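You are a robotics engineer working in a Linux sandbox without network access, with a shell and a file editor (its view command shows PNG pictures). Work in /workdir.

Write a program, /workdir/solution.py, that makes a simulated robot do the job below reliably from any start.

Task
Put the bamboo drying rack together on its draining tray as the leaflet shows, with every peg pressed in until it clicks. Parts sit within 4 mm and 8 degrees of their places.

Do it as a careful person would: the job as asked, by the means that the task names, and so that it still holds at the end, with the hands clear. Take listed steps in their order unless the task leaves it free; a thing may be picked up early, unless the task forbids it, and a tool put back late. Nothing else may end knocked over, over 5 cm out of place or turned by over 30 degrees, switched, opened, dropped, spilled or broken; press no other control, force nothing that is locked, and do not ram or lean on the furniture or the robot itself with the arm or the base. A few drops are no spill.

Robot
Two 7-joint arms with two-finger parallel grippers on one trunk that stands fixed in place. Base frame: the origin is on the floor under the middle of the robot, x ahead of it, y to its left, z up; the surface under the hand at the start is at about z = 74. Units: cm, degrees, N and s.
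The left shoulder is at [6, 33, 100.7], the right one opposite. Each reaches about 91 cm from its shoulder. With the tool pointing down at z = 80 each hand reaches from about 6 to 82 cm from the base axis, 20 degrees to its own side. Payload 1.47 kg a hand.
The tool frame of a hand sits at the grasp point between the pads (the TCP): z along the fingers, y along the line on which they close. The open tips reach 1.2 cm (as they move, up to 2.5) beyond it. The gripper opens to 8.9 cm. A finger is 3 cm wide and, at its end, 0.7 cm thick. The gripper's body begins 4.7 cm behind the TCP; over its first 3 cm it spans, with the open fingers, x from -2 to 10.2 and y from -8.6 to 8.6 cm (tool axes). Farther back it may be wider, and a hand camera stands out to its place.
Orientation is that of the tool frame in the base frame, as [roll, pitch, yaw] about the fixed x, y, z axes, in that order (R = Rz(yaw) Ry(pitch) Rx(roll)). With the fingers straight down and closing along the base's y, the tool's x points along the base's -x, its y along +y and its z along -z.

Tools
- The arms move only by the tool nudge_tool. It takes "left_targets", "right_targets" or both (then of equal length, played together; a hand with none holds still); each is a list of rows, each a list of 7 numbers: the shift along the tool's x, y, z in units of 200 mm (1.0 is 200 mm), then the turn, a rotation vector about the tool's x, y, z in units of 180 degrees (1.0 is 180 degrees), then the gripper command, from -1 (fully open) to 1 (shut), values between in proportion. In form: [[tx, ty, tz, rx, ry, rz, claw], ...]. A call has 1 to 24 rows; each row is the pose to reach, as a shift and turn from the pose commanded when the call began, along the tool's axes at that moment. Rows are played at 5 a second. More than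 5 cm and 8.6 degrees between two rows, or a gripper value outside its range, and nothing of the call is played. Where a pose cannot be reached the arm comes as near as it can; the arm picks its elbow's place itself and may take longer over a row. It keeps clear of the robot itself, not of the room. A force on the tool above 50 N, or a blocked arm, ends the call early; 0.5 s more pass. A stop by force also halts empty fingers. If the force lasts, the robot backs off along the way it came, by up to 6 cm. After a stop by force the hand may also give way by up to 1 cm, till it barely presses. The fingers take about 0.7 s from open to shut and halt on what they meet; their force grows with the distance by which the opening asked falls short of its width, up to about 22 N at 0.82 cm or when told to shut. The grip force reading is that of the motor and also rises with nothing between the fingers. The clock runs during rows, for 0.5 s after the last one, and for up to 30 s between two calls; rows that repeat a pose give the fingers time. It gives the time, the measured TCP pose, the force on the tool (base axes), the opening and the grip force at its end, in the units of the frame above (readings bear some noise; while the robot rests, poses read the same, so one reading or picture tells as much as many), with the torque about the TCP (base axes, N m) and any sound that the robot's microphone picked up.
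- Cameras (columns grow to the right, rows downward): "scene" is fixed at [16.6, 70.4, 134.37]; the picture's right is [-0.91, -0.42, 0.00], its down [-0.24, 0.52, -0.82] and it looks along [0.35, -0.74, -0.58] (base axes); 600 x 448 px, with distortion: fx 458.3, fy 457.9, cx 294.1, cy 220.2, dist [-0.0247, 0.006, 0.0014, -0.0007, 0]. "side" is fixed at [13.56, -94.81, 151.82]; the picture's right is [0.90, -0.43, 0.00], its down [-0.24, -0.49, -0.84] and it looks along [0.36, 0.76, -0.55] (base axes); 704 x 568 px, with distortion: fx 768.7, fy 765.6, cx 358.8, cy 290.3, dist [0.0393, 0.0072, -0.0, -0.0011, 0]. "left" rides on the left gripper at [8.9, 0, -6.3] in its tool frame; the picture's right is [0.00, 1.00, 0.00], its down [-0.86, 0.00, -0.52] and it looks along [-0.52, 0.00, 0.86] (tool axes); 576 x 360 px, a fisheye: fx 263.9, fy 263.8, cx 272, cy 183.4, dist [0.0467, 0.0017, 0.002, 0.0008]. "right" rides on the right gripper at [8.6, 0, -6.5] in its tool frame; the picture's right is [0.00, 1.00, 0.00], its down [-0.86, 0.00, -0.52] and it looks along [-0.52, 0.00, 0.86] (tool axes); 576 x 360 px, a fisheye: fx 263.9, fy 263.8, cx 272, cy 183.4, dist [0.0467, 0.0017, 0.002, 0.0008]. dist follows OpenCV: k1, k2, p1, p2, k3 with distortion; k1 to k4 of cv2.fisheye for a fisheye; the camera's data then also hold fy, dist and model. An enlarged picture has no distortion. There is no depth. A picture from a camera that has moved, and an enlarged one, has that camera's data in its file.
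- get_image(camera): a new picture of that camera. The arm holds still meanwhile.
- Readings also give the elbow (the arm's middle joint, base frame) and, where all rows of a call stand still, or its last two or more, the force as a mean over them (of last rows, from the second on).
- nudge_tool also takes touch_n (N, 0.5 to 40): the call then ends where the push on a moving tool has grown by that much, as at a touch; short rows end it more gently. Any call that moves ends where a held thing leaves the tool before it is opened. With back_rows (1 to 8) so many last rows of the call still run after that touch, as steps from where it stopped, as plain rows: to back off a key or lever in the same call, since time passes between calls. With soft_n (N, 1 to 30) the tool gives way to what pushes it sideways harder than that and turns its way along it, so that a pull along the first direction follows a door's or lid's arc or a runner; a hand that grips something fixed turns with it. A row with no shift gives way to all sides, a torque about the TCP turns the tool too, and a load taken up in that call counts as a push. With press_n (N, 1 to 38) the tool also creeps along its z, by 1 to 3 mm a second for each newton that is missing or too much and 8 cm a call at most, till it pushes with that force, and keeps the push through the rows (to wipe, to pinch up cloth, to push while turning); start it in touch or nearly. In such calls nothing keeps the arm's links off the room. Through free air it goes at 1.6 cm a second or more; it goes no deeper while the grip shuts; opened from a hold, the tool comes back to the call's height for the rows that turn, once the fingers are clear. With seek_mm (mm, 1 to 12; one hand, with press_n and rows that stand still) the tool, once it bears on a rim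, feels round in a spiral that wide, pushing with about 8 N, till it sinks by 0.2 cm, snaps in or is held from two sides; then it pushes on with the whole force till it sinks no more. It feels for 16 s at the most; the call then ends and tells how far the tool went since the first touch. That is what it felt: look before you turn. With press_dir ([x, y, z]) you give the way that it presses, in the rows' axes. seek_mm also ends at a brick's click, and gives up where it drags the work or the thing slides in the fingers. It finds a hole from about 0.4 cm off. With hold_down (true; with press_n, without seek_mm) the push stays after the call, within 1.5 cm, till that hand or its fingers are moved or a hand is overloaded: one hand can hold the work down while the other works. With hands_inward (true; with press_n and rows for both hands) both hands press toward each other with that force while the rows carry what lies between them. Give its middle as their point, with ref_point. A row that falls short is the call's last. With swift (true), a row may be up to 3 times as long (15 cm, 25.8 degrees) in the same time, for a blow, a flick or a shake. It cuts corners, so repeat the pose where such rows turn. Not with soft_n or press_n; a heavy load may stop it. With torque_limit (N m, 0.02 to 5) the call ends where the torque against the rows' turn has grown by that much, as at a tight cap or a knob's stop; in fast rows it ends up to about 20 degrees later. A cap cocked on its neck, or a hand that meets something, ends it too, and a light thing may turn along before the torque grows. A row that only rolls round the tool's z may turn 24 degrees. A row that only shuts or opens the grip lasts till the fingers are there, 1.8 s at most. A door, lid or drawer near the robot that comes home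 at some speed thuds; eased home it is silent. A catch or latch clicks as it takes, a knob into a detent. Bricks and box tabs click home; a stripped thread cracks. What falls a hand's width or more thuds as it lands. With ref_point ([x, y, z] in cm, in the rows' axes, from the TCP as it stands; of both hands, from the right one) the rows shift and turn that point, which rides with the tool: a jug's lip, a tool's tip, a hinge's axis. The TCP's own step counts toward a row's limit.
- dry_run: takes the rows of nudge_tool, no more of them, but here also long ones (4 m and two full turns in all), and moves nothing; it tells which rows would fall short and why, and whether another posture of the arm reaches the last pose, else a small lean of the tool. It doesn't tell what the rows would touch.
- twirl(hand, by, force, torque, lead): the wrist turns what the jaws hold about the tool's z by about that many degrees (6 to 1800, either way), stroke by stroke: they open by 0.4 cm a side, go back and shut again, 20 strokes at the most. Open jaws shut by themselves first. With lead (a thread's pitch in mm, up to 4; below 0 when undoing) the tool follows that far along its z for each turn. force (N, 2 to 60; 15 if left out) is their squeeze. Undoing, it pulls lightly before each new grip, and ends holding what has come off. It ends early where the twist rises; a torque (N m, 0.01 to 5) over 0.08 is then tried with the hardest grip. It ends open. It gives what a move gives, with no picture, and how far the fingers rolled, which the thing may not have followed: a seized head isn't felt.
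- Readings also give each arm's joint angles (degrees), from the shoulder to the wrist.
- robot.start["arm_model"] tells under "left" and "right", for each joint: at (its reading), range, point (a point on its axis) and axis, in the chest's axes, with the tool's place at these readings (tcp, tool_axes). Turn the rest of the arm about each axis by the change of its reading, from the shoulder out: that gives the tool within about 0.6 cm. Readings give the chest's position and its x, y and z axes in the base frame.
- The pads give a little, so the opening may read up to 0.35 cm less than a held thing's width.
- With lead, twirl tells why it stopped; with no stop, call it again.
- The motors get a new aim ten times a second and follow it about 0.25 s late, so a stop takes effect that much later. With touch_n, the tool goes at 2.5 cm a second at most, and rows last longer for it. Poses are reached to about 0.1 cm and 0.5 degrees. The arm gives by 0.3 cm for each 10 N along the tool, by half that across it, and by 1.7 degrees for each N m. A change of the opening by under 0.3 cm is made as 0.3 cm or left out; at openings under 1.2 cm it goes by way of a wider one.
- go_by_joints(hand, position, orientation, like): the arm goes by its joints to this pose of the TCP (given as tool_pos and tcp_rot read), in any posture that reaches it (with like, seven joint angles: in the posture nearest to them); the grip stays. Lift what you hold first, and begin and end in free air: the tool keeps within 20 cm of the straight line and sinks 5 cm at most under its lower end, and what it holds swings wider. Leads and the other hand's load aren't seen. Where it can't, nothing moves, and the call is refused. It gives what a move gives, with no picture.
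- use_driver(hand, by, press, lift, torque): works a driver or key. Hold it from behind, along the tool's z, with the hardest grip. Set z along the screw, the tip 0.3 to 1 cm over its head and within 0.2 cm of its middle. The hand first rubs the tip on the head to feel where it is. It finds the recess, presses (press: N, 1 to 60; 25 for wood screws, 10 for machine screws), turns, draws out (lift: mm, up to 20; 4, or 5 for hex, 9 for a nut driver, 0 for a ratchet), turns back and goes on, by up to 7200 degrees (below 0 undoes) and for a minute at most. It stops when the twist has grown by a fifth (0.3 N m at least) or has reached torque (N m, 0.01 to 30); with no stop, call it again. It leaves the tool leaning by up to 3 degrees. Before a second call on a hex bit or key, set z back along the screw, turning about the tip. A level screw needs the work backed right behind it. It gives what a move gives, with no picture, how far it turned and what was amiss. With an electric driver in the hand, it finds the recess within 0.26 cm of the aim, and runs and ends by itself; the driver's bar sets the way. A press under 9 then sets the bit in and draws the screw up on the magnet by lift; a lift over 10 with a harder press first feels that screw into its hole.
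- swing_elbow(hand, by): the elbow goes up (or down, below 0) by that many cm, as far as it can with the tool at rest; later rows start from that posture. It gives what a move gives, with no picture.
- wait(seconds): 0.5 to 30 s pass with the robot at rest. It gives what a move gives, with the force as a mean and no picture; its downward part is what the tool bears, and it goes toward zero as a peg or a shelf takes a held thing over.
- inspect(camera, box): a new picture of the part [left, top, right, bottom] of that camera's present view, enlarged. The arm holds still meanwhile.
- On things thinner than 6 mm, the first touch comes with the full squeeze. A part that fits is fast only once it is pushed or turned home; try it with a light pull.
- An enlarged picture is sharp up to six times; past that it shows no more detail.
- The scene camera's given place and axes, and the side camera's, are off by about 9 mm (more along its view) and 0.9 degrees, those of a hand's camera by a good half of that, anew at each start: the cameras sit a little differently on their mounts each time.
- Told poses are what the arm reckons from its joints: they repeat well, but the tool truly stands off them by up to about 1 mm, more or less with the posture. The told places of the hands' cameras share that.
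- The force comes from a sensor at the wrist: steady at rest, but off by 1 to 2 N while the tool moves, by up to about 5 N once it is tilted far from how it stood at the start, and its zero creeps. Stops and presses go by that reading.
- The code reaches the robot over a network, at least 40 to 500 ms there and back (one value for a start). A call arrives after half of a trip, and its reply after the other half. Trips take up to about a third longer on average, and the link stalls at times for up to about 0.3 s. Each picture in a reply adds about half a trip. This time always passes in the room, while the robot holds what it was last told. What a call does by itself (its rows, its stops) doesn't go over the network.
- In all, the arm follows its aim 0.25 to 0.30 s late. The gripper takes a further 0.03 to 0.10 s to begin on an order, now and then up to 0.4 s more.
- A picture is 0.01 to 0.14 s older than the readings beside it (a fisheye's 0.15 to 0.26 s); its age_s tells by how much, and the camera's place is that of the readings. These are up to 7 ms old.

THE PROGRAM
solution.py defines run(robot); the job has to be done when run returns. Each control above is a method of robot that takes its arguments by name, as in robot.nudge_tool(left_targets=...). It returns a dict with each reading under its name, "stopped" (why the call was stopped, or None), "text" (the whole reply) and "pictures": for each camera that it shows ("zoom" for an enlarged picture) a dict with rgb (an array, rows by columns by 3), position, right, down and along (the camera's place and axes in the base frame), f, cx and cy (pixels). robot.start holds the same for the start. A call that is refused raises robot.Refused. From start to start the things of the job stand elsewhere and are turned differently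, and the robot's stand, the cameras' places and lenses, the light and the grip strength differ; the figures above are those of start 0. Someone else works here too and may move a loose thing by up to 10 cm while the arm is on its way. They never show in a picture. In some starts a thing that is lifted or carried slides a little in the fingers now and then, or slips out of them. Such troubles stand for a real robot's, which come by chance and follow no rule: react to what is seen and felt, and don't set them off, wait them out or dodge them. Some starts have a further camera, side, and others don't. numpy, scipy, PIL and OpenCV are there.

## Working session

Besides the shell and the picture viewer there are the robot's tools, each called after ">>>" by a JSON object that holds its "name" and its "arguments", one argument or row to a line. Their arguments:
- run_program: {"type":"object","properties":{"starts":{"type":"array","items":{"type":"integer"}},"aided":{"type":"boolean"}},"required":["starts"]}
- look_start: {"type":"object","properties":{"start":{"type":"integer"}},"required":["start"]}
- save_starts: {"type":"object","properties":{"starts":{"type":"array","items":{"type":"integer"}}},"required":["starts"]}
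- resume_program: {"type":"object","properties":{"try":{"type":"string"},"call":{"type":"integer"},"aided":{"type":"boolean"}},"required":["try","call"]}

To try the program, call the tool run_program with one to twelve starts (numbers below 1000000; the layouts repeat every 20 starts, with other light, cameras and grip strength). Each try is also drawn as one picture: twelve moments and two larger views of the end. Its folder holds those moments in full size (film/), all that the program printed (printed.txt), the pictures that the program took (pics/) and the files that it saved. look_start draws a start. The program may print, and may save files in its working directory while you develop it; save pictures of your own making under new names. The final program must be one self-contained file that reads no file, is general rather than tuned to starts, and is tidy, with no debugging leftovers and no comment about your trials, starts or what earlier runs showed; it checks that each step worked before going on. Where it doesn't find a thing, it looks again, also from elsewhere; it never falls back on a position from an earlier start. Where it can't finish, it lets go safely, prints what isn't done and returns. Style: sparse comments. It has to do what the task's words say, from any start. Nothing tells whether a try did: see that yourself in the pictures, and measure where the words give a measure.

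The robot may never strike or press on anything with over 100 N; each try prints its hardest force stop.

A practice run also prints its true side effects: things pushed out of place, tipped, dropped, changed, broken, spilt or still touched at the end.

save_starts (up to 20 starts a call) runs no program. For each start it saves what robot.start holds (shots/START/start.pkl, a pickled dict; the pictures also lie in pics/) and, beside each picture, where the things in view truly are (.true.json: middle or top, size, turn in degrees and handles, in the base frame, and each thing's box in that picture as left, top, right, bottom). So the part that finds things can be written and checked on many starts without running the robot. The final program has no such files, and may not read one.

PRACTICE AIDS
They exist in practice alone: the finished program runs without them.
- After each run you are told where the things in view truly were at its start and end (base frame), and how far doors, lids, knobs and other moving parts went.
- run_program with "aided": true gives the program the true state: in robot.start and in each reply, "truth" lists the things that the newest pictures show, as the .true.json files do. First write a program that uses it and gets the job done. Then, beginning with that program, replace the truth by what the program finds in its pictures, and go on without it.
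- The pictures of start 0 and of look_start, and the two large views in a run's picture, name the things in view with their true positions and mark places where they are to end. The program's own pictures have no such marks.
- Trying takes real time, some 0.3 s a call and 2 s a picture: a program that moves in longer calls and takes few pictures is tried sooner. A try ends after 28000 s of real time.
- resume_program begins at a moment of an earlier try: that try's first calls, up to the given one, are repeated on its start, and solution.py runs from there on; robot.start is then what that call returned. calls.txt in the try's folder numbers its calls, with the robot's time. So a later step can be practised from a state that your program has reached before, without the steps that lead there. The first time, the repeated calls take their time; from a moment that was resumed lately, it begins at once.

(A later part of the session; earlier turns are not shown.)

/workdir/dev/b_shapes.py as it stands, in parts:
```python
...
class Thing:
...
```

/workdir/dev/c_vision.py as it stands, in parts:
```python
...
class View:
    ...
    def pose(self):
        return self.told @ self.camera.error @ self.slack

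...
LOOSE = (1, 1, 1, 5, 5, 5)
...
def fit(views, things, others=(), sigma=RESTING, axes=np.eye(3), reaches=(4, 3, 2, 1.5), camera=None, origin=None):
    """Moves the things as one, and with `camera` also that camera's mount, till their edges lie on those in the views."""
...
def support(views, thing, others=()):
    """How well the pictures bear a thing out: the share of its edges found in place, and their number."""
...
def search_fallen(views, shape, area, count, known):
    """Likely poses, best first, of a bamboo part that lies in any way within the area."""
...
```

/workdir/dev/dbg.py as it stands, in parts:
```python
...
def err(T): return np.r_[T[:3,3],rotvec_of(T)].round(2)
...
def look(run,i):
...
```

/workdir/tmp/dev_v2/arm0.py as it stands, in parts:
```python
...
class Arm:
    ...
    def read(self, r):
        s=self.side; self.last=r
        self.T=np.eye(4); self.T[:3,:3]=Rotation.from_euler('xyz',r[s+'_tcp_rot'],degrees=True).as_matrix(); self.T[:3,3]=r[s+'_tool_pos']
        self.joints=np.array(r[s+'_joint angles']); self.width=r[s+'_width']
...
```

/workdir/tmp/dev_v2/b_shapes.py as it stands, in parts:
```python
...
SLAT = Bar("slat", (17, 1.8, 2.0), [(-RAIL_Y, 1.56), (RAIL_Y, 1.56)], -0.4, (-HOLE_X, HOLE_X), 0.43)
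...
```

```bash
cd /workdir && cat dev/f_job.py dev/z_debug.py
```

```text
# ---------------------------------------------------------------- the job

KIT = {RAIL: 2, SLAT: 4, SHELF: 1, PEG: 8, CUP: 1}
BLOCK_TOP = TABLE + 1.9


class Slot:
    """A place in the rack, in the tray's frame, with the slots that it rests on."""

    def __init__(self, name, shape, pose, depth, bearers=()):
        self.name, self.shape, self.pose, self.depth, self.bearers = name, shape, pose, depth, bearers
        self.thing = None

    def goal(self, tray):
        pose = tray.pose @ self.pose
        under = [slot.thing for slot in self.bearers]
        if self.shape in (SLAT, SHELF):
            far, near = (apply(rail.pose, (self.pose[0, 3], 0, 0)) for rail in under)
            return flat(*(far + near)[:2] / 2, pose[2, 3], np.degrees(np.arctan2(*(far - near)[1::-1])))
        if self.shape.round:
            holes = apply(under[0].pose, [(k * HOLE_X * (self.shape is PEG), 0, 0) for k in (-1, 1)])
            return flat(*min(holes[:, :2], key=lambda hole: np.linalg.norm(hole - pose[:2, 3])), pose[2, 3])
        return pose


def leaflet_slots():
    rails = [Slot(f"{name} rail", RAIL, flat(0, y, FLOOR + 1.6), 1.15) for name, y in (("far", RAIL_Y), ("near", -RAIL_Y))]
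    slats = [Slot(f"slat {i + 1}", SLAT, flat(x, 0, FLOOR + 2.8, 90), 1.4, rails) for i, x in enumerate(NOTCH_X)]
    shelf = Slot("cup shelf", SHELF, flat(SHELF_X, 0, FLOOR + 2.6, 90), 1.4, rails)
    pegs = [Slot(f"{name} peg of {slat.name}", PEG, flat(x, y, FLOOR + 3.8 - TENON + PEG_LENGTH / 2), TENON, [slat])
            for slat, x in zip(slats, NOTCH_X) for name, y in (("far", HOLE_X), ("near", -HOLE_X))]
    return rails + slats + [shelf] + pegs + [Slot("cup", CUP, flat(SHELF_X, 0, FLOOR + CUP_LENGTH / 2), 3.4, [shelf])]


def overlap(a, b):
    return distance_to(apply(a.pose, a.shape.skin), b.pose, b.shape.boxes) < -0.2


NONE = (0, 1)  # no span to try along an axis


class Job:
    def __init__(self, robot):
        self.robot = robot
        self.arms = [Arm(robot, "left"), Arm(robot, "right")]
        self.busy = self.load = self.tray = self.block = None
        self.fixtures, self.parts, self.missing = [], [], []
        self.slots = leaflet_slots()

    @property
    def things(self):
        return self.fixtures + self.parts

    def use(self, arm):
        if self.busy not in (None, arm):
            self.busy.park()
        self.busy = arm

    def note(self, *args):
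        pass

    # -------- finding things

    def look_from(self, arm, eye, target, heading):
        self.use(arm)
        arm.opening = OPEN
        arm.move(arm.facing_down_at(eye, target, heading))
        return arm.look()

    def first_sight(self, arm):
        """The tray as this hand's camera shows it before its mount is known."""
        for x, y, heading in ((46, 14, 25), (54, 4, 60), (50, -4, 25), (52, 22, 90)):
            view = self.look_from(arm, (x, y * arm.sign, TABLE + 35), (x + 10, (y - 4) * arm.sign, TABLE),
                                  heading * arm.sign)
            arm.camera.table = view.learn_colours()
            for pose in search([view], TRAY, np.eye(4), (40, 86, -24, 24), 3):
                tray = Thing(TRAY, pose)
                fit([view], [tray], sigma=np.array([1, 1, 1, 2, 2, 5]), reaches=(8, 6, 4, 3, 2))
                share, count = support([view], tray)
                if share > 0.8 and count > 100:
                    return view, Thing(TRAY, flat(*tray.place[:2], TABLE, yaw_of(tray.pose) % 180 - 180))
        raise Trouble("the tray is not to be seen")

    def calibrate(self, arm):
        """Looks at the tray from all sides and learns from it how the camera sits on the hand."""
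        view, tray = self.first_sight(arm)
        views = [view]
        for eye, target, heading in (((-4, 3, 34), (-4, 15, 0), 95), ((2, 10, 32), (-2, 10, 0), 165),
                                     ((-6, 29, 32), (-4, 11, 0), 255)):
            fit(views, [tray], camera=arm.camera, reaches=(12, 9, 6, 4, 3, 2))
            eye, target = tray.place + np.array([eye, target]) * (1, arm.sign, 1)
            views.append(self.look_from(arm, eye, target, heading * arm.sign))
        fit(views, [tray], camera=arm.camera, reaches=(12, 9, 6, 4, 3, 2, 1.5, 1.5))
        for view in views:
            view.mask_fingers()
        self.tray = tray
        return views

    def find(self, views, shape, count, area, rest=None, level=TABLE):
        """Adds up to `count` things of this shape that are not yet known."""
        rest = shape.rests[0] if rest is None else rest
        trials = [Thing(shape, pose) for pose in search(views, shape, rest, area, 2 * KIT[shape] + 4, level)]
        found = []
        while len(found) < count:
            trials = [t for t in trials if not any(overlap(t, other) for other in self.parts)]
            for trial in trials:
                fit(views, [trial], self.things, reaches=(3, 2, 1.5))
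            scored = [(support(views, t, self.things), t) for t in trials]
            scored = [(share, t) for (share, n), t in scored if share > (0.55 if shape is PEG else 0.72) and n > 40]
            if not scored:
                break
            best = max(scored, key=lambda pair: pair[0])[1]
            trials.remove(best)
            if not any(overlap(best, other) for other in self.parts):
                found.append(best)
                self.parts.append(best)
                self.note('found', shape.name, best.pose, max(pair[0] for pair in scored))
        return found

    def locate_block(self):
        spots = np.array([t.place[:2] for t in self.parts if t.shape is PEG and not t.placed and t.pose[2, 2] > 0.9])
        if len(spots) == KIT[PEG]:
            along = np.linalg.svd(spots - spots.mean(0))[2][0]
            self.fixtures[2:] = [Thing(BLOCK, flat(*spots.mean(0), (TABLE + BLOCK_TOP) / 2,
                                                   np.degrees(np.arctan2(along[1], along[0]))))]

    def survey(self):
        for arm in self.arms:
            arm.park()
        right, left = (self.calibrate(arm) for arm in self.arms[::-1])
        x, y, _ = self.tray.place
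        leaflet = Thing(LEAFLET, flat(x + 21, y + 3, TABLE + 0.55, -90) @ frame(rotvec=(60, 0, 0)))
        slide_in(left + right, leaflet, [], [(9, 0.6), (18, 2), NONE, NONE, NONE, (12, 2)], margin=0.7)
        fit(left + right, [leaflet], reaches=(8, 6, 4, 3, 2))
        self.fixtures = [self.tray, leaflet]
        for shape, views, low, high in ((PEG, right, -42, 8), (CUP, right, -42, 8), (SHELF, left, -8, 42),
                                        (RAIL, left + right, -42, 42), (SLAT, left, -8, 42)):
            found = self.find(views, shape, KIT[shape], (x - 30, x + 26, y + low, y + high),
                              level=BLOCK_TOP - TENON if shape is PEG else TABLE)
            self.missing += [Thing(shape, flat(x, y + (low + high) / 2, TABLE))] * (KIT[shape] - len(found))
        self.locate_block()

    def viewpoints(self, target):
        """Poses of one hand from which to see the target from several sides."""
        arm = min(self.arms, key=lambda a: np.linalg.norm(a.shoulder - target) - 6 * (a is self.busy))
        points = skins(self.things)
        back = unit((arm.shoulder - target) * (1, 1, 0))
        ahead = np.degrees(np.arctan2(back[1], back[0]))
        for heading in ahead + np.array([0, 110, -110, 55, -55]):
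            side = flat(0, 0, 0, heading)[:3, 0]
            for pull in (0, 5, 10, 15, 20):
                tool = arm.facing_down_at(target + 27 * UP - 7 * side + pull * back, target + 7 * side, heading)
                if strain(arm, [tool]) < 5 and clearance(points, tool, OPEN) > 2.5:
                    yield arm, tool
                    break

    def recover(self):
        """Looks for the parts that are not where they were."""
        while self.missing:
            lost = self.missing.pop()
            shape, (x, y, _) = lost.shape, lost.place
            views, found = [], False
            for arm, tool in self.viewpoints(np.array([x, y, TABLE])):
                self.use(arm)
                arm.opening = OPEN
                self.travel(arm, tool)
                views.append(self.observe(arm))
                if len(views) > 1:
                    levels = [TABLE, TABLE + FLOOR]
                    ways = [(rest, level) for rest in shape.rests + shape.spills for level in levels]
                    ways = [(shape.rests[0], BLOCK_TOP - TENON)] * (shape is PEG) + ways
                    found = any(self.find(views, shape, 1, (x - 20, x + 20, y - 20, y + 20), *way) for way in ways)
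                if found:
                    break
            if not found:
                self.note('LOST', shape.name)
        self.locate_block()

    def lose(self, thing):
        self.parts.remove(thing)
        self.missing.append(thing)
        for slot in self.slots:
            if slot.thing is thing:
                slot.thing = None

    def track(self, views, thing, sigma):
        """Fits a thing to the pictures. True if it is there, False if not, None if they can't tell."""
        others = [t for t in self.things if t is not thing]
        if support(views, thing, others)[1] < 25:
            return None
        trial = Thing(thing.shape, thing.pose)
        fit(views, [trial], others, sigma, reaches=(5, 3, 2, 1.5))
        share, count = support(views, trial, others)
        if share < 0.75 and not thing.placed:
            second = Thing(thing.shape, thing.pose)
            slide_in(views, second, others, [(1.2, 0.15), (1.2, 0.15), NONE, NONE, NONE, NONE if thing.shape.round else (4, 1)])
            fit(views, [second], others, sigma, reaches=(3, 2, 1.5))
            if support(views, second, others)[0] > share + 0.1:
                trial = second
                share, count = support(views, trial, others)
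        self.note('observe', thing, trial, share, count)
        if share < (0.3 if thing.shape.round else 0.5):
            return False
        thing.pose = trial.pose
        return True

    def observe(self, arm, earlier=()):
        """Takes a picture and brings the things near the hand up to date."""
        view = arm.look()
        views = [*earlier, view]
        near = [t for t in self.parts if t is not self.load and np.linalg.norm(t.place - view.eye) < 34]
        rack = [self.tray] + [t for t in self.parts if t.placed]
        if np.linalg.norm(self.tray.place - view.eye) < 34 and sum(support(views, t, self.things)[1] for t in rack) > 60:
            before = Thing(TRAY, self.tray.pose)
            fit(views, rack, self.things, np.array([0.2, 0.2, 0.05, 0.01, 0.01, 0.3]), reaches=(6, 4, 3, 2))
            self.note('observe', before, self.tray, *support(views, self.tray, self.things))
        for thing in near:
            sigma = np.array([0.06, 0.06, 0.01, 0.02, 0.02, 0.3] if thing.placed else [0.3, 0.3, 0.02, 0.05, 0.05, 1.5])
            thing.seen = self.track(views, thing, sigma)
            if thing.seen is False and not (thing.placed and thing.shape is PEG):
                self.lose(thing)
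        return view

    # -------- moving things

    def travel(self, arm, goal):
        """Goes to the goal, only as high as is needed to clear everything on the way."""
        load = self.load
        points = skins([t for t in self.things if t is not load])
        boxes = hand_boxes(arm.width if load else arm.opening)
        level = max(arm.aim[2, 3], goal[2, 3], 0 if load else TABLE + 15)
        for z in np.arange(level, level + 20, 1.5):
            goals = [raised(arm.aim, z - arm.aim[2, 3]), raised(goal, z - goal[2, 3]), goal]
            steps = [step for step in arm.route(goals[:2], 2.0) if step[2, 3] > z - 0.01]
            if all(distance_to(points, step, boxes) > 1.2
                   and not (load and distance_to(points, step @ load.offset, load.shape.boxes) < 1.2) for step in steps):
                break
        goals = [g for g, before in zip(goals, [arm.aim] + goals) if max(gap(g, before)) > 0.01] or [goal]
        arrived = arm.move(*goals)
        self.check_load(arm)
        if not arrived:
            raise Trouble("the arm did not get there")

    def check_load(self, arm):
        if self.load:
            self.load.pose = arm.pose @ self.load.offset
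            if arm.width < 0.6:
                self.lose(self.load)
                self.load = None
                raise Trouble("the part slipped out")

    def choose(self, slot):
        best = None
        for thing in self.parts:
            if thing.shape is slot.shape and not thing.placed and thing.pose[2, 2] > 0.9:
                best = plan_move(self.arms, thing, slot.goal(self.tray), self.things, best.cost if best else 60) or best
        if best is None:
            raise Trouble("no part for it can be reached")
        return best

    def pick(self, plan):
        arm, thing = plan.arm, plan.thing
        self.use(arm)
        arm.opening = OPEN
        tool = plan.pick @ plan.grasp.tool
        self.travel(arm, backed_off(tool, 8))
        before = thing.pose
        self.observe(arm)
        if self.missing or not thing.seen:
            raise Trouble("a part is not where it was")
        tool = thing.pose @ inv(before) @ tool if not thing.shape.round else shifted(tool, thing.place - before[:3, 3])
        arm.opening = plan.pick_opening
        arm.move(backed_off(tool, 3.5), stride=1.2)
        if not arm.move(tool, stride=0.5, touch_n=6):
            raise Trouble("the fingers met something")
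        arm.grip(0)
        if abs(arm.width - plan.grasp.width) > 0.4:
            arm.grip(plan.pick_opening)
            raise Trouble("the fingers did not close on the part")
        # The pads centre the part and square it; along them it stays where it was.
        thing.offset = inv(plan.grasp.tool)
        thing.offset[[0, 2], 3] = apply(inv(arm.pose), thing.place)[[0, 2]]
        self.load = thing

    def inspect_load(self, arm, view):
        """Finds how the part lies in the fingers."""
        thing, axes = self.load, arm.pose[:3, :3]
        before = Thing(thing.shape, thing.pose)
        others = [t for t in self.things if t is not thing]
        fit([view], [thing], others, np.array([0.08, 0.08, 0.03, 0.2, 0.5, 0.2]), axes, (6, 4, 3, 2, 1.5))
        self.note('held', before, thing, *support([view], thing, others))
        slid = Thing(thing.shape, before.pose)
        pads = apply(arm.pose, (0, 0, 1.2))
        slide_in([view], slid, others, [(1.5, 0.15), NONE, (1.5, 0.15), NONE, (20, 2), NONE], axes, pads, 0.12)
        fit([view], [slid], others, np.array([0.3, 0.08, 0.3, 0.2, 3, 0.2]), axes, (6, 4, 3, 2, 1.5))
        self.note('held', before, slid, *support([view], slid, others), 'loose')
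        if support([view], slid, others)[0] > support([view], thing, others)[0] + 0.15:
            thing.pose = slid.pose
        thing.offset = inv(arm.pose) @ thing.pose

    def press_peg(self, arm, seat):
        down = (-arm.aim[2, :3]).tolist()
        arm.clicked = False
        arm.play([arm.aim] * 4, press_n=10, seek_mm=4, press_dir=down)
        if arm.pose[2, 3] - seat[2, 3] > TENON - 0.15:
            return False
        for _ in range(7):
            if arm.clicked or arm.force[2] > 30 or arm.pose[2, 3] < seat[2, 3] - 0.6:
                break
            aim = raised(arm.aim, -0.5)
            arm.play([raised(arm.aim, -0.25), aim, aim])
            arm.aim = aim
        self.note('pressed', arm.clicked, arm.force)
        return True

    def place(self, plan, slot):
        arm, thing = plan.arm, plan.thing
        variant = inv(slot.goal(self.tray)) @ plan.place
        self.travel(arm, raised(plan.place @ inv(thing.offset), slot.depth + (7 if thing.shape is RAIL else 1.8)))
        for attempt in range(4):
            self.inspect_load(arm, self.observe(arm))
            goal = slot.goal(self.tray)
            tool = goal @ variant @ inv(thing.offset)
            if thing.shape.round:
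                tool = frame(rotvec=swing(thing.pose[:3, 2], UP)) @ arm.pose
                tool[:3, 3] = goal[:3, 3] - tool[:3, :3] @ thing.offset[:3, 3]
            arm.move(raised(tool, slot.depth + 0.3), stride=2)
            self.check_load(arm)
            if thing.shape is PEG:
                seated = self.press_peg(arm, tool)
            else:
                arm.move(raised(tool, -0.25), stride=0.15, touch_n=6)
                seated = arm.pose[2, 3] - tool[2, 3] < 0.2
            self.note('short', arm.pose[2, 3] - tool[2, 3], arm.pose[:3, 3] - tool[:3, 3])
            if seated:
                break
            arm.move(raised(tool, slot.depth + 1.8))
            self.check_load(arm)
        thing.pose = slot.goal(self.tray)
        thing.placed, slot.thing, self.load = True, thing, None
        arm.opening = plan.place_opening
        arm.aim = arm.pose
        arm.grip(plan.place_opening)
        arm.move(backed_off(arm.aim, 4))
        arm.opening = OPEN
        arm.move(backed_off(arm.aim, 4), stride=1.5)
        self.observe(arm)

    def fill(self, slot):
        self.recover()
        plan = self.choose(slot)
        self.pick(plan)
        self.place(plan, slot)

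    def assemble(self):
        tries = dict.fromkeys(self.slots, 0)
        while True:
            ready = [s for s in self.slots if not s.thing and tries[s] < 3 and all(b.thing for b in s.bearers)]
            if not ready:
                return
            tries[ready[0]] += 1
            try:
                self.fill(ready[0])
            except Trouble:
                if self.load:
                    raise
                self.busy.move(backed_off(self.busy.aim, 6))


def run(robot):
    job = Job(robot)
    try:
        job.survey()
        job.assemble()
    except Trouble as trouble:
        print("Stopped:", trouble)
    job.use(None)
    undone = [slot.name for slot in job.slots if not slot.thing]
    print("Not done: " + ", ".join(undone) if undone else "The rack is assembled.")


# ======== development logging (not part of the final program)
import pickle, time, traceback
_LOG = []; _LOOKS = []; _JOB = [None]
def _r(v, n=2): return np.round(np.asarray(v, float), n).tolist()
def _e(T): return _r(np.r_[T[:3, 3], rotvec_of(T)])
def say(*a): _LOG.append(' '.join(map(str, a)))
class _Robot:
    def __init__(self, robot): self.r = robot; self.start = robot.start; self.Refused = robot.Refused; self.n = 0
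    def __getattr__(self, name):
        f = getattr(self.r, name)
        def call(**kw):
            try: reply = f(**kw)
            except self.Refused as e: say('REFUSED', name, e); raise
            self.n += 1
            side = 'left' if 'left_targets' in kw or kw.get('hand') == 'left' else 'right'
            if name == 'get_image' and reply.get('heard'): say('  HEARD', reply['heard'])
            if name != 'get_image':
                o = {k: v for k, v in kw.items() if not k.endswith('targets') and k not in ('press_dir', 'like', 'position', 'orientation')}
                keep = [l for l in reply['text'].split('\n') if not l.startswith(('left_', 'right_', 'time', 'chest')) and 'joints allow' not in l]
                say(f"  #{self.n} t{reply['time']:.0f} {side[0]} {len(kw.get(side+'_targets', []))}r {o or ''} p{reply[side+'_tool_pos']} F{reply[side+'_ft_force']} w{reply[side+'_width']} g{reply[side+'_grip_force']:.0f} J{_r(reply[side+'_joint angles'],0)}", ' | '.join(keep))
            return reply
        return call
_look = Arm.look
def _look2(self):
    v = _look(self); j = _JOB[0]
    _LOOKS.append(dict(side=self.side, pic=dict(v.lens), tool=v.tool, width=self.width, error=self.camera.error.copy(), table=self.camera.table, n=self.robot.n,
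                       things=[(t.shape.name, t.pose.copy(), t.placed) for t in j.things]))
    say(f'  #{self.robot.n} look {len(_LOOKS)-1}')
    return v
Arm.look = _look2
def _note(self, kind, *a):
    if kind in ('observe', 'held'):
        old, new, share, count = a[:4]
        axes = self.busy.pose[:3, :3] if kind == 'held' else np.eye(3)
        say(f'   {kind} {old.shape.name} at {_r(new.place)} d{_r(np.r_[(new.place-old.place)@axes, rotvec_of(new.pose@inv(old.pose))@axes])} s{share:.2f}/{count}', *a[4:])
    else: say('  ', kind, *[_e(x) if isinstance(x, np.ndarray) and x.shape == (4, 4) else _r(x) if isinstance(x, (float, np.floating, np.ndarray)) else x for x in a])
Job.note = _note
def _wrap(name, before=None, after=None):
    f = getattr(Job, name)
    def g(self, *a, **k):
        if before: say(before(self, *a, **k))
        try: out = f(self, *a, **k)
        except Trouble as t:
            if not hasattr(t, 'said'): t.said = 1; say(f'TROUBLE in {name}: {t}'); _EVENTS.append(f'#{self.robot.n} {name}: {t}')
            raise
        if after: say(after(self, out))
        return out
    setattr(Job, name, g)
_EVENTS = []
def _plan(p):
    o = ''.join('(%.1f %d ln%d)' % (*p.arm.reach(P @ p.grasp.tool), angle_between((P @ p.grasp.tool)[:3, 2], -UP)) for P in (p.pick, p.place))
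    return f" plan {p.arm.side} {p.thing.shape.name} {_r(p.thing.place,1)} c{p.cost:.1f} x{apply(p.grasp.tool,(0,0,2.4))[0]:.1f} {o} o{p.pick_opening:.1f}/{p.place_opening:.1f}"
_wrap('fill', lambda j, s: f'== {s.name}')
_wrap('pick', lambda j, p: _plan(p)); _wrap('place'); _wrap('travel'); _wrap('choose')
_wrap('survey', None, lambda j, o: 'SURVEY ' + '; '.join(f'{t.shape.name} {_r(t.place[:2])} {yaw_of(t.pose):.0f}' for t in j.things) + ' cams ' + str([(_e(a.camera.error), _r(a.camera.table)) for a in j.arms]))
_init = Job.__init__
def _init2(self, robot): _JOB[0] = self; _init(self, robot)
Job.__init__ = _init2
_run = run
def run(robot):
    t0 = time.time()
    try: _run(_Robot(robot))
    except Exception: say(traceback.format_exc()); print(traceback.format_exc()[-600:])
    open('log.txt', 'w').write('\n'.join(_LOG) + '\n')
    for l in _LOOKS: l['pic']['rgb'] = cv2.imencode('.png', np.asarray(l['pic']['rgb']))[1]
    pickle.dump(_LOOKS, open('looks.pkl', 'wb'))
    print(f'real {time.time()-t0:.0f}s', '; '.join(_EVENTS)[:700])
```

```bash
cd /workdir && cat dev/dbg.py && cat tmp/t22.py tmp/v1.py tmp/show.sh && ls runs/010_start109 && ls shots | head -30 && cat shots/0/pics/*scene*.true.json | head -c 3000
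```

```text
import pickle, os, sys, time, glob, json
os.environ['OPENBLAS_NUM_THREADS']='1'
for f in sorted(glob.glob('/workdir/dev/[a-'+os.environ.get('UPTO','f')+']_*.py')): exec(compile(open(f).read(),f,'exec'))
np.set_printoptions(precision=3,suppress=True,linewidth=200)
def draw(view,things,scale=2,fingers=False,gain=1.0,text=None):
    im=cv2.resize(np.clip(view.lens['rgb'][:,:,::-1]*float(gain),0,255).astype(np.uint8),None,fx=scale,fy=scale,interpolation=cv2.INTER_CUBIC)
    for t in things:
        P,N,ch,off,w=match_edges(view,t,things,2)
        for uv,o,ww in zip(view.project(P),off,w):
            cv2.circle(im,tuple(int(round(((a+.5)*scale-.5)*8)) for a in uv),8,(0,255,0) if ww>.2 and abs(o)<1.2 else (0,0,255),-1,cv2.LINE_AA,3)
    if fingers:
        for lo,hi in view.fingers:
            for ax in range(3):
                for a,b in itertools.product((0,1),(0,1)):
                    P=np.zeros((12,3)); o=[i for i in range(3) if i!=ax]; P[:,ax]=np.linspace(lo[ax],hi[ax],12); P[:,o[0]]=(lo,hi)[a][o[0]]; P[:,o[1]]=(lo,hi)[b][o[1]]
                    cv2.polylines(im,[((view.project(apply(view.tool,P))+.5)*scale).astype(np.int32)],False,(255,0,255),1)
    if text: cv2.putText(im,text,(8,22),0,.7,(255,255,0),2)
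    return im
def sheet(ims,cols,name='/workdir/tmp/a.png'):
    ims=list(ims)
    while len(ims)%cols: ims.append(ims[0]*0)
    cv2.imwrite(name,np.vstack([np.hstack(ims[i:i+cols]) for i in range(0,len(ims),cols)]))
def xyy(t): return np.r_[t.place,yaw_of(t.pose)].round(2)
def truth(s):
    out={}
    for f in glob.glob(f'/workdir/shots/{s%20}/pics/*.true.json'):
        for t in json.load(open(f))['things']: out[(t['name'],tuple(t['centre']))]=t
    res=[]
    for t in out.values():
        sh={'notched rail':RAIL,'drilled slat':SLAT,'cup shelf':SHELF,'chopstick cup':CUP,'bamboo peg':PEG}.get(t['name'])
        if sh is None: continue
        z={RAIL:75.6,SLAT:75,SHELF:74.8,CUP:79,PEG:79.15}[sh]
        res.append(Thing(sh,flat(*t['centre'][:2],z,t['yaw']+(90 if sh in (SLAT,SHELF) else 0))))
    return res
def load_survey(path):
    log=pickle.load(open(path,'rb'))['log']; out={}
    for side in ('left','right'):
        cam=Camera(); V=[View(p,cam,T,w) for sd,T,p,w in log if sd==side]; cam.table=V[0].learn_colours(); out[side]=V
    return out
def err(T): return np.r_[T[:3,3],rotvec_of(T)].round(2)
def calibrated(path):
    S=load_survey(path)
    for side,V in S.items():
        cam=V[0].camera
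        t=Thing(TRAY,search(V[:1],TRAY,np.eye(4),(45,82,-18,18),1)[0]); 
        fit(V[:1],[t],sigma=np.array([1,1,1,2,2,5]),reaches=(8,6,4,3,2))
        x,y=t.place[:2]; t.pose=flat(x,y,74,yaw_of(t.pose))
        for k in (1,2,3,4): fit(V[:k],[t],camera=cam,reaches=(12,9,6,4,3,2))
        fit(V,[t],camera=cam,reaches=(2,1.5,1.5))
        for v in V: v.mask_fingers()
    return S,t
def nearest(tr,t):
    c=[x for x in tr if x.shape is t.shape]
    if not c: return None
    b=min(c,key=lambda x:np.linalg.norm(x.place-t.place))
    per=t.shape.period
    return np.r_[t.place-b.place,0 if t.shape.round else (yaw_of(t.pose)-yaw_of(b.pose)+per/2)%per-per/2].round(2)
class Zoom(View):
    def project(self,points):
        pose,lens=self.pose,self.lens; d=(points-pose[:3,3])@pose[:3,:3]
        return np.stack([lens['cx']+lens['f']*d[...,0]/np.maximum(d[...,2],.1),lens['cy']+lens['f']*d[...,1]/np.maximum(d[...,2],.1)],-1)

def ortho(V,z=74,x=(28,100),y=(-50,50),k=5):
    X,Y=np.meshgrid(np.arange(x[1],x[0],-1/k),np.arange(y[1],y[0],-1/k),indexing='ij'); P=np.dstack([X,Y,0*X+z]); out=[]
    for v in V:
        uv=v.project(P); im=sample(np.float32(v.lens['rgb'][:,:,::-1]),uv); im[sample(v.clear,uv)<.99]=np.nan; out.append(im)
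    import warnings
    with warnings.catch_warnings():
        warnings.simplefilter('ignore'); im=np.nan_to_num(np.nanmedian(out,0)).astype(np.uint8)
    for a in range(-50,110,10):
        if x[0]<a<x[1]: cv2.putText(im,str(a),(0,int((x[1]-a)*k)),0,.35,(255,255,0),1); im[int((x[1]-a)*k),::4]=(255,255,0)
        if y[0]<a<y[1]: cv2.putText(im,str(a),(int((y[1]-a)*k),10),0,.35,(255,255,0),1); im[::4,int((y[1]-a)*k)]=(255,255,0)
    return im
class FakeRobot:
    def __init__(self,k): self.start=pickle.load(open(f'/workdir/shots/{k%20}/start.pkl','rb'))
def nominal_slots(tray):
    T=tray.pose
    S=[(RAIL,T@flat(0,y,FLOOR+1.6)) for y in (6,-6)]+[(SLAT,T@flat(x,0,FLOOR+2.8,90)) for x in NOTCH_X]+[(SHELF,T@flat(SHELF_X,0,FLOOR+2.6,90))]
    S+=[(PEG,T@flat(x,y,FLOOR+3.8+3.25)) for x in NOTCH_X for y in (3,-3)]+[(CUP,T@flat(SHELF_X,0,FLOOR+5))]
    return S
def describe(p):
    o=[]
    for P in (p.pick,p.place):
        T=P@p.grasp.tool; o.append('(%.1f %d ln%d)'%(*p.arm.reach(T),angle_between(T[:3,2],-UP)))
    return f"{p.thing.shape.name[:5]} {p.arm.side[0]} c{p.cost:.1f} x{apply(p.grasp.tool,(0,0,2.4))[0]:.0f} "+''.join(o)+f" o{p.pick_opening-p.grasp.width:.1f}/{p.place_opening-p.grasp.width:.1f}"
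SHAPES={s.name:s for s in (TRAY,RAIL,SLAT,SHELF,PEG,CUP,LEAFLET,BLOCK)}
_looks={}
def look(run,i):
    if run not in _looks: _looks[run]=pickle.load(open(f'/workdir/runs/{run}/looks.pkl','rb'))
    l=_looks[run][i]; pic=dict(l['pic']); pic['rgb']=cv2.imdecode(pic['rgb'],1)
    c=Camera(); c.error=l['error']; c.gains=l.get('gains')
    if c.gains is None:
        f=[x for x in _looks[run] if x['side']==l['side']][0]; p=dict(f['pic']); p['rgb']=cv2.imdecode(p['rgb'],1); c0=Camera(); View(p,c0,f['tool'],f['width']); c.gains=c0.gains
    ts=[]
    for n,p,pl in l['things']: t=Thing(SHAPES[n],p.copy()); t.placed=pl; ts.append(t)
    return View(pic,c,l['tool'],l['width']),ts
def crop(im,scale,box): return im[box[1]*scale:box[3]*scale,box[0]*scale:box[2]*scale]

def survey_views(run):
    V=[look(run,i)[0] for i in range(8)]; L=_looks[run]
    for v,l in zip(V,L): v.camera.error=[x for x in L[8:]+L[3:4]+L[7:8] if x['side']==l['side']][0]['error']
    return V
exec(open('/workdir/dev/dbg.py').read())
for s in (100,101,102,104,109,115):
    run=f'010_start{s}'; V=survey_views(run); tr=truth(s); right,left=V[:4],V[4:]
    tray=[t for t in look(run,8)[1] if t.shape is TRAY][0]; x,y=tray.place[:2]
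    t0=time.time(); P=search_upright(V[:1],TRAY,((40,86),(-24,24)),TABLE,3); print(s,'gains',V[0].camera.gains,V[4].camera.gains,'tray',[xyy(Thing(TRAY,p)) for p in P[:1]],xyy(tray),round(time.time()-t0,1))
    for shape,views,lo,hi,n in ((PEG,right,-42,8,8),(CUP,right,-42,8,1),(SHELF,left,-8,42,1),(RAIL,left,-20,42,2),(RAIL,right,-42,20,2),(SLAT,left,-8,42,4)):
        t0=time.time(); P=search_upright(views,shape,((x-30,x+26),(y+lo,y+hi)),74.9 if shape is PEG else TABLE,n+5); t1=time.time()-t0
        out=[]
        for p in P:
            t=Thing(shape,p); fit(views,[t],[],reaches=(3,2,1.5)); d=nearest(tr,t); good=np.abs(d[:2]).max()<.5 and abs(d[3])<3
            out.append(('*' if good else '')+'%.2f/%d'%support(views,t,[]))
        print('  ',shape.name,'%.1fs'%t1,' '.join(out))
exec(open('/workdir/dev/dbg.py').read())
run=sys.argv[1]; ims=[]
for i in sys.argv[2:]:
    v,ts=look(run,int(i)); ims.append(draw(v,ts,2,text=f'{run} {i}'))
sheet(ims,2 if len(ims)>2 else 1)
#!/bin/bash
# show.sh run from to : log lines between call numbers, without joint angles
python3 - "$@" <<'PY'
import sys,re
run,a,b=sys.argv[1],int(sys.argv[2]),int(sys.argv[3]); skip=sys.argv[4] if len(sys.argv)>4 else None
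n=0
for l in open(f'/workdir/runs/{run}/log.txt'):
    m=re.match(r'\s+#(\d+)',l)
    if m: n=int(m.group(1))
    if a<=n<=b:
        if skip and re.search(skip,l): continue
        l=re.sub(r' J\[[^\]]*\]','',l.rstrip()).replace("stopped in row","STOP row").replace(": the force on the tool changed by as much as was asked; the commanded pose is now the measured one","").replace(', ',' ').replace('observe','ob')
        print(l[:200])
PY
calls.txt
film
film.png
log.txt
looks.pkl
pics
printed.txt
solution.py
0
1
10
11
12
13
14
15
16
17
18
19
2
3
4
5
6
7
8
9
{"time_s": 0.0, "things": [{"name": "notched rail", "centre": [38.6, -1.6, 75.6], "size": [26.0, 1.4, 3.2], "yaw": -85.0, "tilt": 0, "foot_top_z": [74.0, 77.2], "box": [316, 201, 357, 287]}, {"name": "notched rail", "centre": [45.3, 3.5, 75.6], "size": [26.0, 1.4, 3.2], "yaw": -81.0, "tilt": 0, "foot_top_z": [74.0, 77.2], "box": [277, 204, 317, 294]}, {"name": "drilled slat", "centre": [40.7, 29.5, 75.0], "size": [1.8, 17.0, 2.0], "yaw": -1.0, "tilt": 0, "foot_top_z": [74.0, 76.0], "box": [224, 307, 287, 396]}, {"name": "drilled slat", "centre": [46.4, 28.0, 75.0], "size": [1.8, 17.0, 2.0], "yaw": -3.0, "tilt": 0, "foot_top_z": [74.0, 76.0], "box": [196, 292, 263, 373]}, {"name": "drilled slat", "centre": [52.5, 25.6, 75.0], "size": [1.8, 17.0, 2.0], "yaw": 4.0, "tilt": 0, "foot_top_z": [74.0, 76.0], "box": [179, 273, 236, 350]}, {"name": "drilled slat", "centre": [57.8, 26.6, 75.0], "size": [1.8, 17.0, 2.0], "yaw": 2.0, "tilt": 0, "foot_top_z": [74.0, 76.0], "box": [147, 268, 211, 344]}, {"name": "cup shelf", "centre": [69.3, 24.1, 74.8], "size": [5.6, 17.0, 1.6], "yaw": -84.0, "tilt": 0, "foot_top_z": [74.0, 75.6], "box": [92, 255, 187, 300]}, {"name": "chopstick cup", "centre": [76.6, -10.1, 79.0], "size": [4.4, 4.4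, 10.0], "yaw": -35.0, "tilt": 0, "foot_top_z": [74.0, 84.0], "box": [194, 147, 217, 191]}, {"name": "bamboo peg", "centre": [49.9, -25.7, 79.1], "size": [1.3, 1.3, 8.5], "yaw": -81.0, "tilt": 0, "foot_top_z": [74.9, 83.4], "box": [326, 147, 333, 176]}, {"name": "bamboo peg", "centre": [50.6, -30.2, 79.1], "size": [1.3, 1.3, 8.5], "yaw": -81.0, "tilt": 0, "foot_top_z": [74.9, 83.4], "box": [331, 140, 336, 168]}, {"name": "bamboo peg", "centre": [54.3, -25.0, 79.1], "size": [1.3, 1.3, 8.5], "yaw": -81.0, "tilt": 0, "foot_top_z": [74.9, 83.4], "box": [310, 146, 316, 174]}, {"name": "bamboo peg", "centre": [55.0, -29.5, 79.1], "size": [1.3, 1.3, 8.5], "yaw": -81.0, "tilt": 0, "foot_top_z": [74.9, 83.4], "box": [315, 138, 320, 165]}, {"name": "bamboo peg", "centre": [58.6, -24.3, 79.1], "size": [1.3, 1.3, 8.5], "yaw": -81.0, "tilt": 0, "foot_top_z": [74.9, 83.4], "box": [293, 143, 299, 171]}, {"name": "bamboo peg", "centre": [59.3, -28.7, 79.1], "size": [1.3, 1.3, 8.5], "yaw": -81.0, "tilt": 0, "foot_top_z": [74.9, 83.4], "box": [298, 136, 303, 164]}, {"name": "bamboo peg", "centre": [62.9, -23.6, 79.1], "size": [1.3, 1.3, 8.5], "yaw": -81.0, "tilt": 0, "foot_top_z": [74.9, 83.4], "box": [277, 141, 282, 170]}, {"name": "bamboo peg", "centre": [63.7, -28.0, 79.1], "size": [1.3, 1.3, 8.5], "yaw": -81.0, "tilt": 0, "foot_top_z": [74.9, 83.4], "box": [282, 134, 287, 161]}]}
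```

View /workdir/start0/pics/000_side.png

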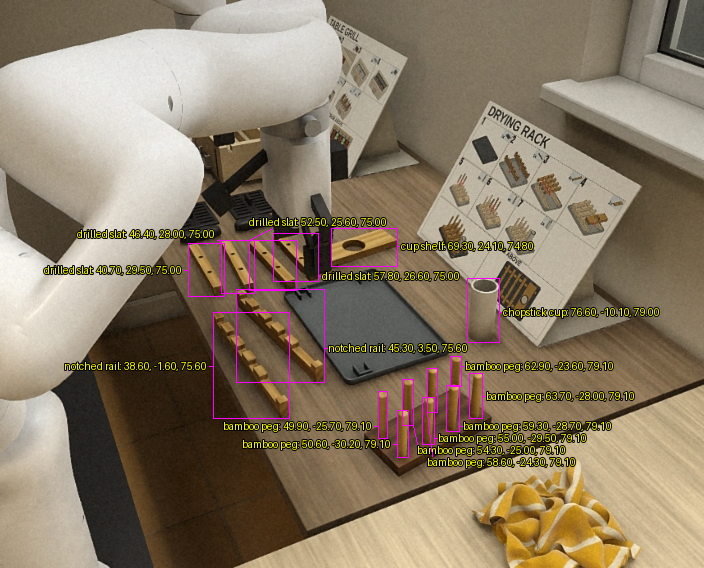

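```bash
cd /workdir && export OMP_NUM_THREADS=1 && grep -n "look\|TROUBLE\|==\|found\|LOST" runs/010_start109/log.txt | sed -n 1,120p | cut -c1-150 | tr '\n' ';' | head -c 6000; UPTO=c python tmp/v1.py 010_start109 30 31
```

```text
5:  #5 look 0;7:  #7 look 1;9:  #9 look 2;11:  #11 look 3;15:  #15 look 4;17:  #17 look 5;19:  #19 look 6;21:  #21 look 7;22:   found peg [46.48, -22.99, 79.15, -0.0, 0.0, 0.13] 0.97;23:   found peg [46.53, -27.54, 79.17, -0.0, 0.0, 0.43] 0.95;24:   found peg [50.9, -23.02, 79.14, -0.02, 0.0, 0.18] 0.95;25:   found peg [50.91, -27.54, 79.13, -0.03, 0.0, 1.93] 0.94;26:   found peg [55.33, -27.5, 79.16, -0.02, 0.0, 6.83] 0.93;27:   found peg [59.71, -22.92, 79.15, -0.0, -0.01, -0.99] 0.93;28:   found peg [59.7, -27.41, 79.11, 0.03, -0.01, 0.72] 0.96;29:   found peg [55.3, -23.02, 79.15, -0.05, -0.01, 0.12] 0.9;30:   found cup [62.96, -34.96, 79.01, 0.0, 0.0, 0.0] 0.98;31:   found shelf [71.93, 23.6, 74.85, -0.0, -0.02, 93.63] 1.0;32:   found rail [51.47, -3.37, 75.54, -0.02, -0.02, -88.32] 0.92;33:   found rail [44.06, -6.2, 75.58, -0.02, -0.02, -92.96] 0.84;34:   found slat [44.26, 19.74, 75.01, -0.0, 0.0, 102.13] 1.0;35:   found slat [51.2, 24.95, 75.05, 0.0, -0.0, 102.22] 0.99;36:   found slat [56.9, 21.72, 75.06, -0.0, 0.0, 88.95] 1.0;37:   found slat [63.35, 22.25, 75.08, 0.02, -0.02, 92.93] 0.98;39:== far rail;44:  #25 look 8;52:TROUBLE in travel: the part slipped out;54:== far rail;56:  #32 look 9;63:  #34 look 10;67:   found rail [44.06, -8.33, 75.57, 0.01, 0.01, -91.94] 0.97;70:  #36 look 11;80:  #41 look 12;91:  #47 look 13;95:== near rail;98:  #49 look 14;109:  #54 look 15;120:  #60 look 16;127:== slat 1;131:  #63 look 17;139:TROUBLE in pick: the fingers met something;141:== slat 1;144:  #68 look 18;150:TROUBLE in pick: a part is not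 where it was;152:== slat 1;154:  #71 look 19;158:  #73 look 20;162:   found slat [51.17, 24.85, 75.03, 0.0, -0.0, 102.11] 1.0;166:  #76 look 21;176:  #81 look 22;192:  #87 look 23;200:== slat 2;202:  #89 look 24;207:  #91 look 25;210:   found slat [43.07, 28.14, 75.02, 0.0, -0.0, 103.81] 1.0;214:  #94 look 26;222:  #99 look 27;239:  #105 look 28;249:== slat 3;252:  #107 look 29;260:TROUBLE in travel: the part slipped out;262:== slat 3;264:  #114 look 30;273:  #116 look 31;278:   found slat [60.81, 19.74, 74.92, 70.82, -66.82, -66.83] 1.0;281:  #118 look 32;291:  #123 look 33;311:  #129 look 34;325:== slat 4;326:TROUBLE in choose: no part for it can be reached;328:== slat 4;329:TROUBLE in choose: no part for it can be reached;331:== slat 4;332:TROUBLE in choose: no part for it can be reached;334:== cup shelf;337:  #134 look 35;344:TROUBLE in travel: the part slipped out;346:== cup shelf;348:  #141 look 36;355:  #143 look 37;359:   found shelf [70.92, 23.09, 74.85, 0.0, -0.0, 110.42] 1.0;363:  #146 look 38;372:  #151 look 39;385:  #155 look 40;399:  #159 look 41;413:  #163 look 42;429:  #169 look 43;440:== far peg of slat 1;443:  #171 look 44;458:  #176 look 45;475:  #182 look 46;484:== near peg of slat 1;488:  #185 look 47;501:  #190 look 48;521:  #197 look 49;532:== far peg of slat 2;536:  #200 look 50;549:  #205 look 51;563:  #209 look 52;577:  #213 look 53;591:  #217 look 54;608:  #224 look 55;619:== near peg of slat 2;623:  #227 look 56;634:  #232 look 57;
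```

View /workdir/tmp/a.png

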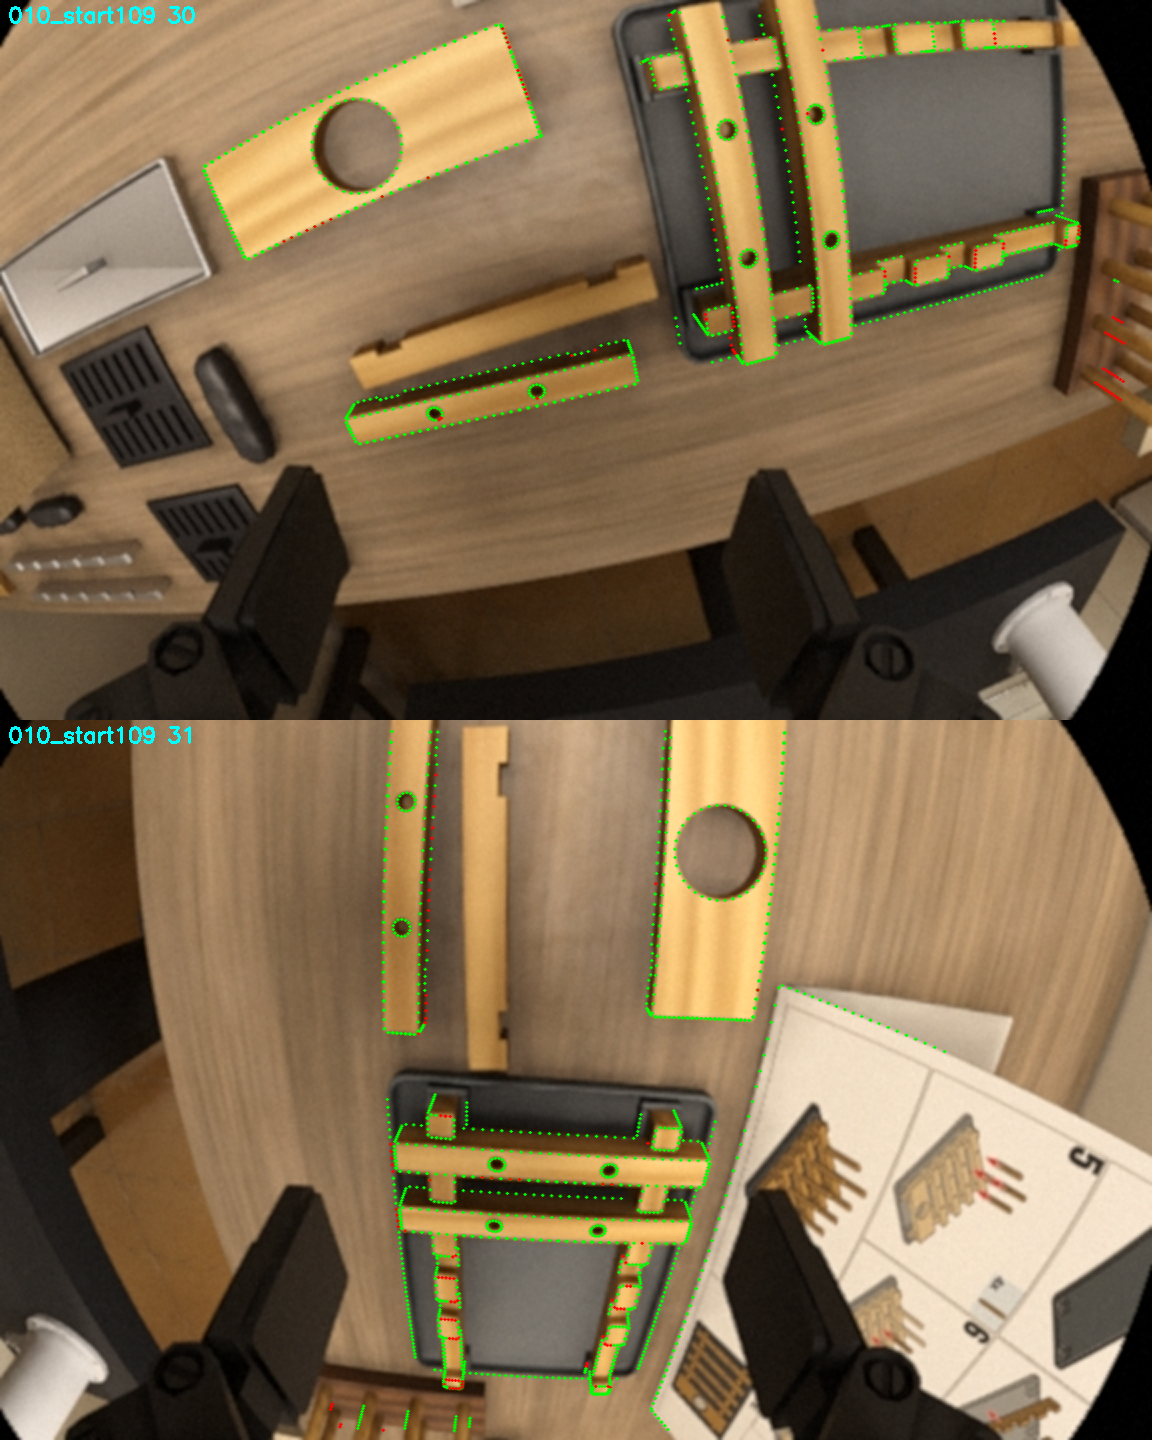

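```bash
cd /workdir && export OMP_NUM_THREADS=1 && cat > tmp/t23.py <<'E'
exec(open('/workdir/dev/dbg.py').read())
run='010_start109'; v0,_=look(run,30); v1,ts=look(run,31); V=[v0,v1]
t0=time.time(); P=search_fallen(V,SLAT,((43,83),(2,42)),8,ts); print(time.time()-t0)
for p in P:
    t=Thing(SLAT,p); a=support(V,t,ts); 
    t0=time.time()
    fit(V,[t],ts,LOOSE,reaches=(6,4,3,2,1.5)); print(err(p),a,'->',err(t.pose),t.pose[2,:3],support(V,t,ts),time.time()-t0)
E
UPTO=c python tmp/t23.py
```

```text
24.85843563079834
[ 61.05  19.74  76.15  76.91 -63.05 -74.78] (np.float32(0.56636775), 363) -> [ 60.81  19.75  75.    70.31 -66.12 -67.42] [-0.004  1.     0.015] (np.float32(0.99191374), 371) 0.1535658836364746
[ 61.05  19.74  76.15 -63.31  72.21 -60.88] (np.float32(0.47569832), 359) -> [ 60.81  19.74  74.99 -71.06  67.49 -66.32] [-0.006 -1.    -0.011] (np.float32(0.7830688), 378) 0.24347949028015137
[60.65 18.97 75.2  67.29 72.3  72.3 ] (np.float32(0.15197262), 391) -> [60.84 19.2  74.99 68.55 72.16 71.53] [ 0.006  1.    -0.014] (np.float32(0.6246147), 393) 0.1586437225341797
[ 60.92  19.85  75.2  -69.56 -68.85  68.85] (np.float32(0.24788901), 367) -> [ 60.81  19.75  75.   -66.93 -71.09  72.04] [ 0.003 -1.     0.016] (np.float32(0.99191374), 371) 0.15108156204223633
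[60.69 20.8  76.43 63.51 74.54 69.08] (np.float32(0.14087696), 349) -> [60.82 19.75 74.99 68.26 72.14 71.5 ] [ 0.002  1.    -0.011] (np.float32(0.7851198), 378) 0.15179133415222168
[60.35 20.47 74.9  67.29 72.3  72.3 ] (np.float32(0.1457584), 361) -> [60.81 19.75 74.99 68.33 72.11 71.53] [ 0.004  1.    -0.012] (np.float32(0.7804233), 378) 0.15343761444091797
[ 61.09  18.62  79.06 -43.91  82.21 -45.12] (np.float32(0.20193578), 360) -> [ 61.09  18.77  78.26 -49.41  80.09 -46.69] [-0.473 -0.881 -0.011] (np.float32(0.36426312), 365) 0.15705084800720215
[ 61.05  19.44  77.65  76.91 -63.05 -74.78] (np.float32(0.25414166), 350) -> [ 60.81  19.75  75.    70.34 -66.14 -67.41] [-0.004  1.     0.015] (np.float32(0.99191374), 371) 0.14788389205932617
```

```bash
cd /workdir && cat runs/010_start*/log.txt | grep -o '\] [a-zA-Z].*' | grep -v '^\] F\[' | sed 's/.*J\[[^]]*\] //' | grep -v '^\] [sdpc]' | sed 's/[0-9.-]\+/N/g' | sort | uniq -c | sort -rn | head -5; cat runs/010_start*/log.txt | grep -o 'J\[.*' | sed 's/J\[[^]]*\] //' | sed 's/[0-9][0-9.]*/N/g' | sort | uniq -c | sort -rn | head -20 | cut -c1-420; for r in 100 102 104 109; do echo; echo $r; grep "^==\|short\|pressed" runs/010_start$r/log.txt | awk '{ if ($1=="==") printf "\n%s %s %s %s:", $2,$3,$5,$6; else if ($1=="short") printf " %s", $2; else printf " (%s)", $2 }'; done
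```

```text
    503 
     16 stopped in row N (left hand): the force on the tool changed by as much as was asked; the commanded pose now lies on the row's line, as far along as the tool got
      8 stopped in row N (right hand): the force on the tool changed by as much as was asked; the commanded pose now lies on the row's line, as far along as the tool got
      4 heard: snap
      2 the left tool went since the first touch: [N, N, -N]
      2 stopped in row N (right hand): the held thing left the tool; the commanded pose is now the measured one
      2 stopped in row N (left hand): the held thing left the tool; the commanded pose is now the measured one
      2 right hand out of reach, approached as far as the arm can: row N (row N: the arm is stretched; short by N cm and N degrees)
      1 the right tool went since the first touch: [N, -N, -N]
      1 the right tool went since the first touch: [-N, N, -N] | stopped in row N (right hand): it sank and bears again, or is held from two sides; the commanded pose is now the measured one
      1 the right tool went since the first touch: [-N, N, -N] | heard: snap | stopped in row N (right hand): it sank and bears again, or is held from two sides; the commanded pose is now the measured one
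      1 the right tool went since the first touch: [-N, N, -N]
      1 the left tool went since the first touch: [N, -N, -N] | heard: snap | stopped in row N (left hand): it sank and bears again, or is held from two sides; the commanded pose is now the measured one
      1 the left tool went since the first touch: [N, -N, -N]
      1 the left tool went since the first touch: [-N, N, -N]
      1 the left tool went since the first touch: [-N, -N, -N] | stopped in row N (left hand): it sank and bears again, or is held from two sides; the commanded pose is now the measured one
      1 left hand out of reach, approached as far as the arm can: row N (row N: the arm is stretched; short by N cm and N degrees)

100

far rail  : -0.1
near rail  : 0.41 0.35 0.44 0.51
slat 1  :
102

far rail  : 0.06
near rail  :
near rail  :
near rail  :
104

far rail  : -0.13
near rail  : -0.15
slat 1  : 0.47 0.26 0.17
slat 2  : -0.04
slat 3  : 0.33 0.15
slat 4  :
slat 1  :
slat 1  :
109

far rail  :
far rail  : -0.07
near rail  : -0.08
slat 1  :
slat 1  :
slat 1  : -0.06
slat 2  : -0.02
slat 3  :
slat 3  : 0.0
slat 4  :
slat 4  :
slat 4  : (t304)
cup shelf  :
cup shelf  : 0.45 0.43 1.17 0.04
far peg slat 1: (True) -0.14
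near peg slat 1: (True) -0.19
far peg slat 2: 2.18 2.0 1.88 1.16
near peg slat 2:
```

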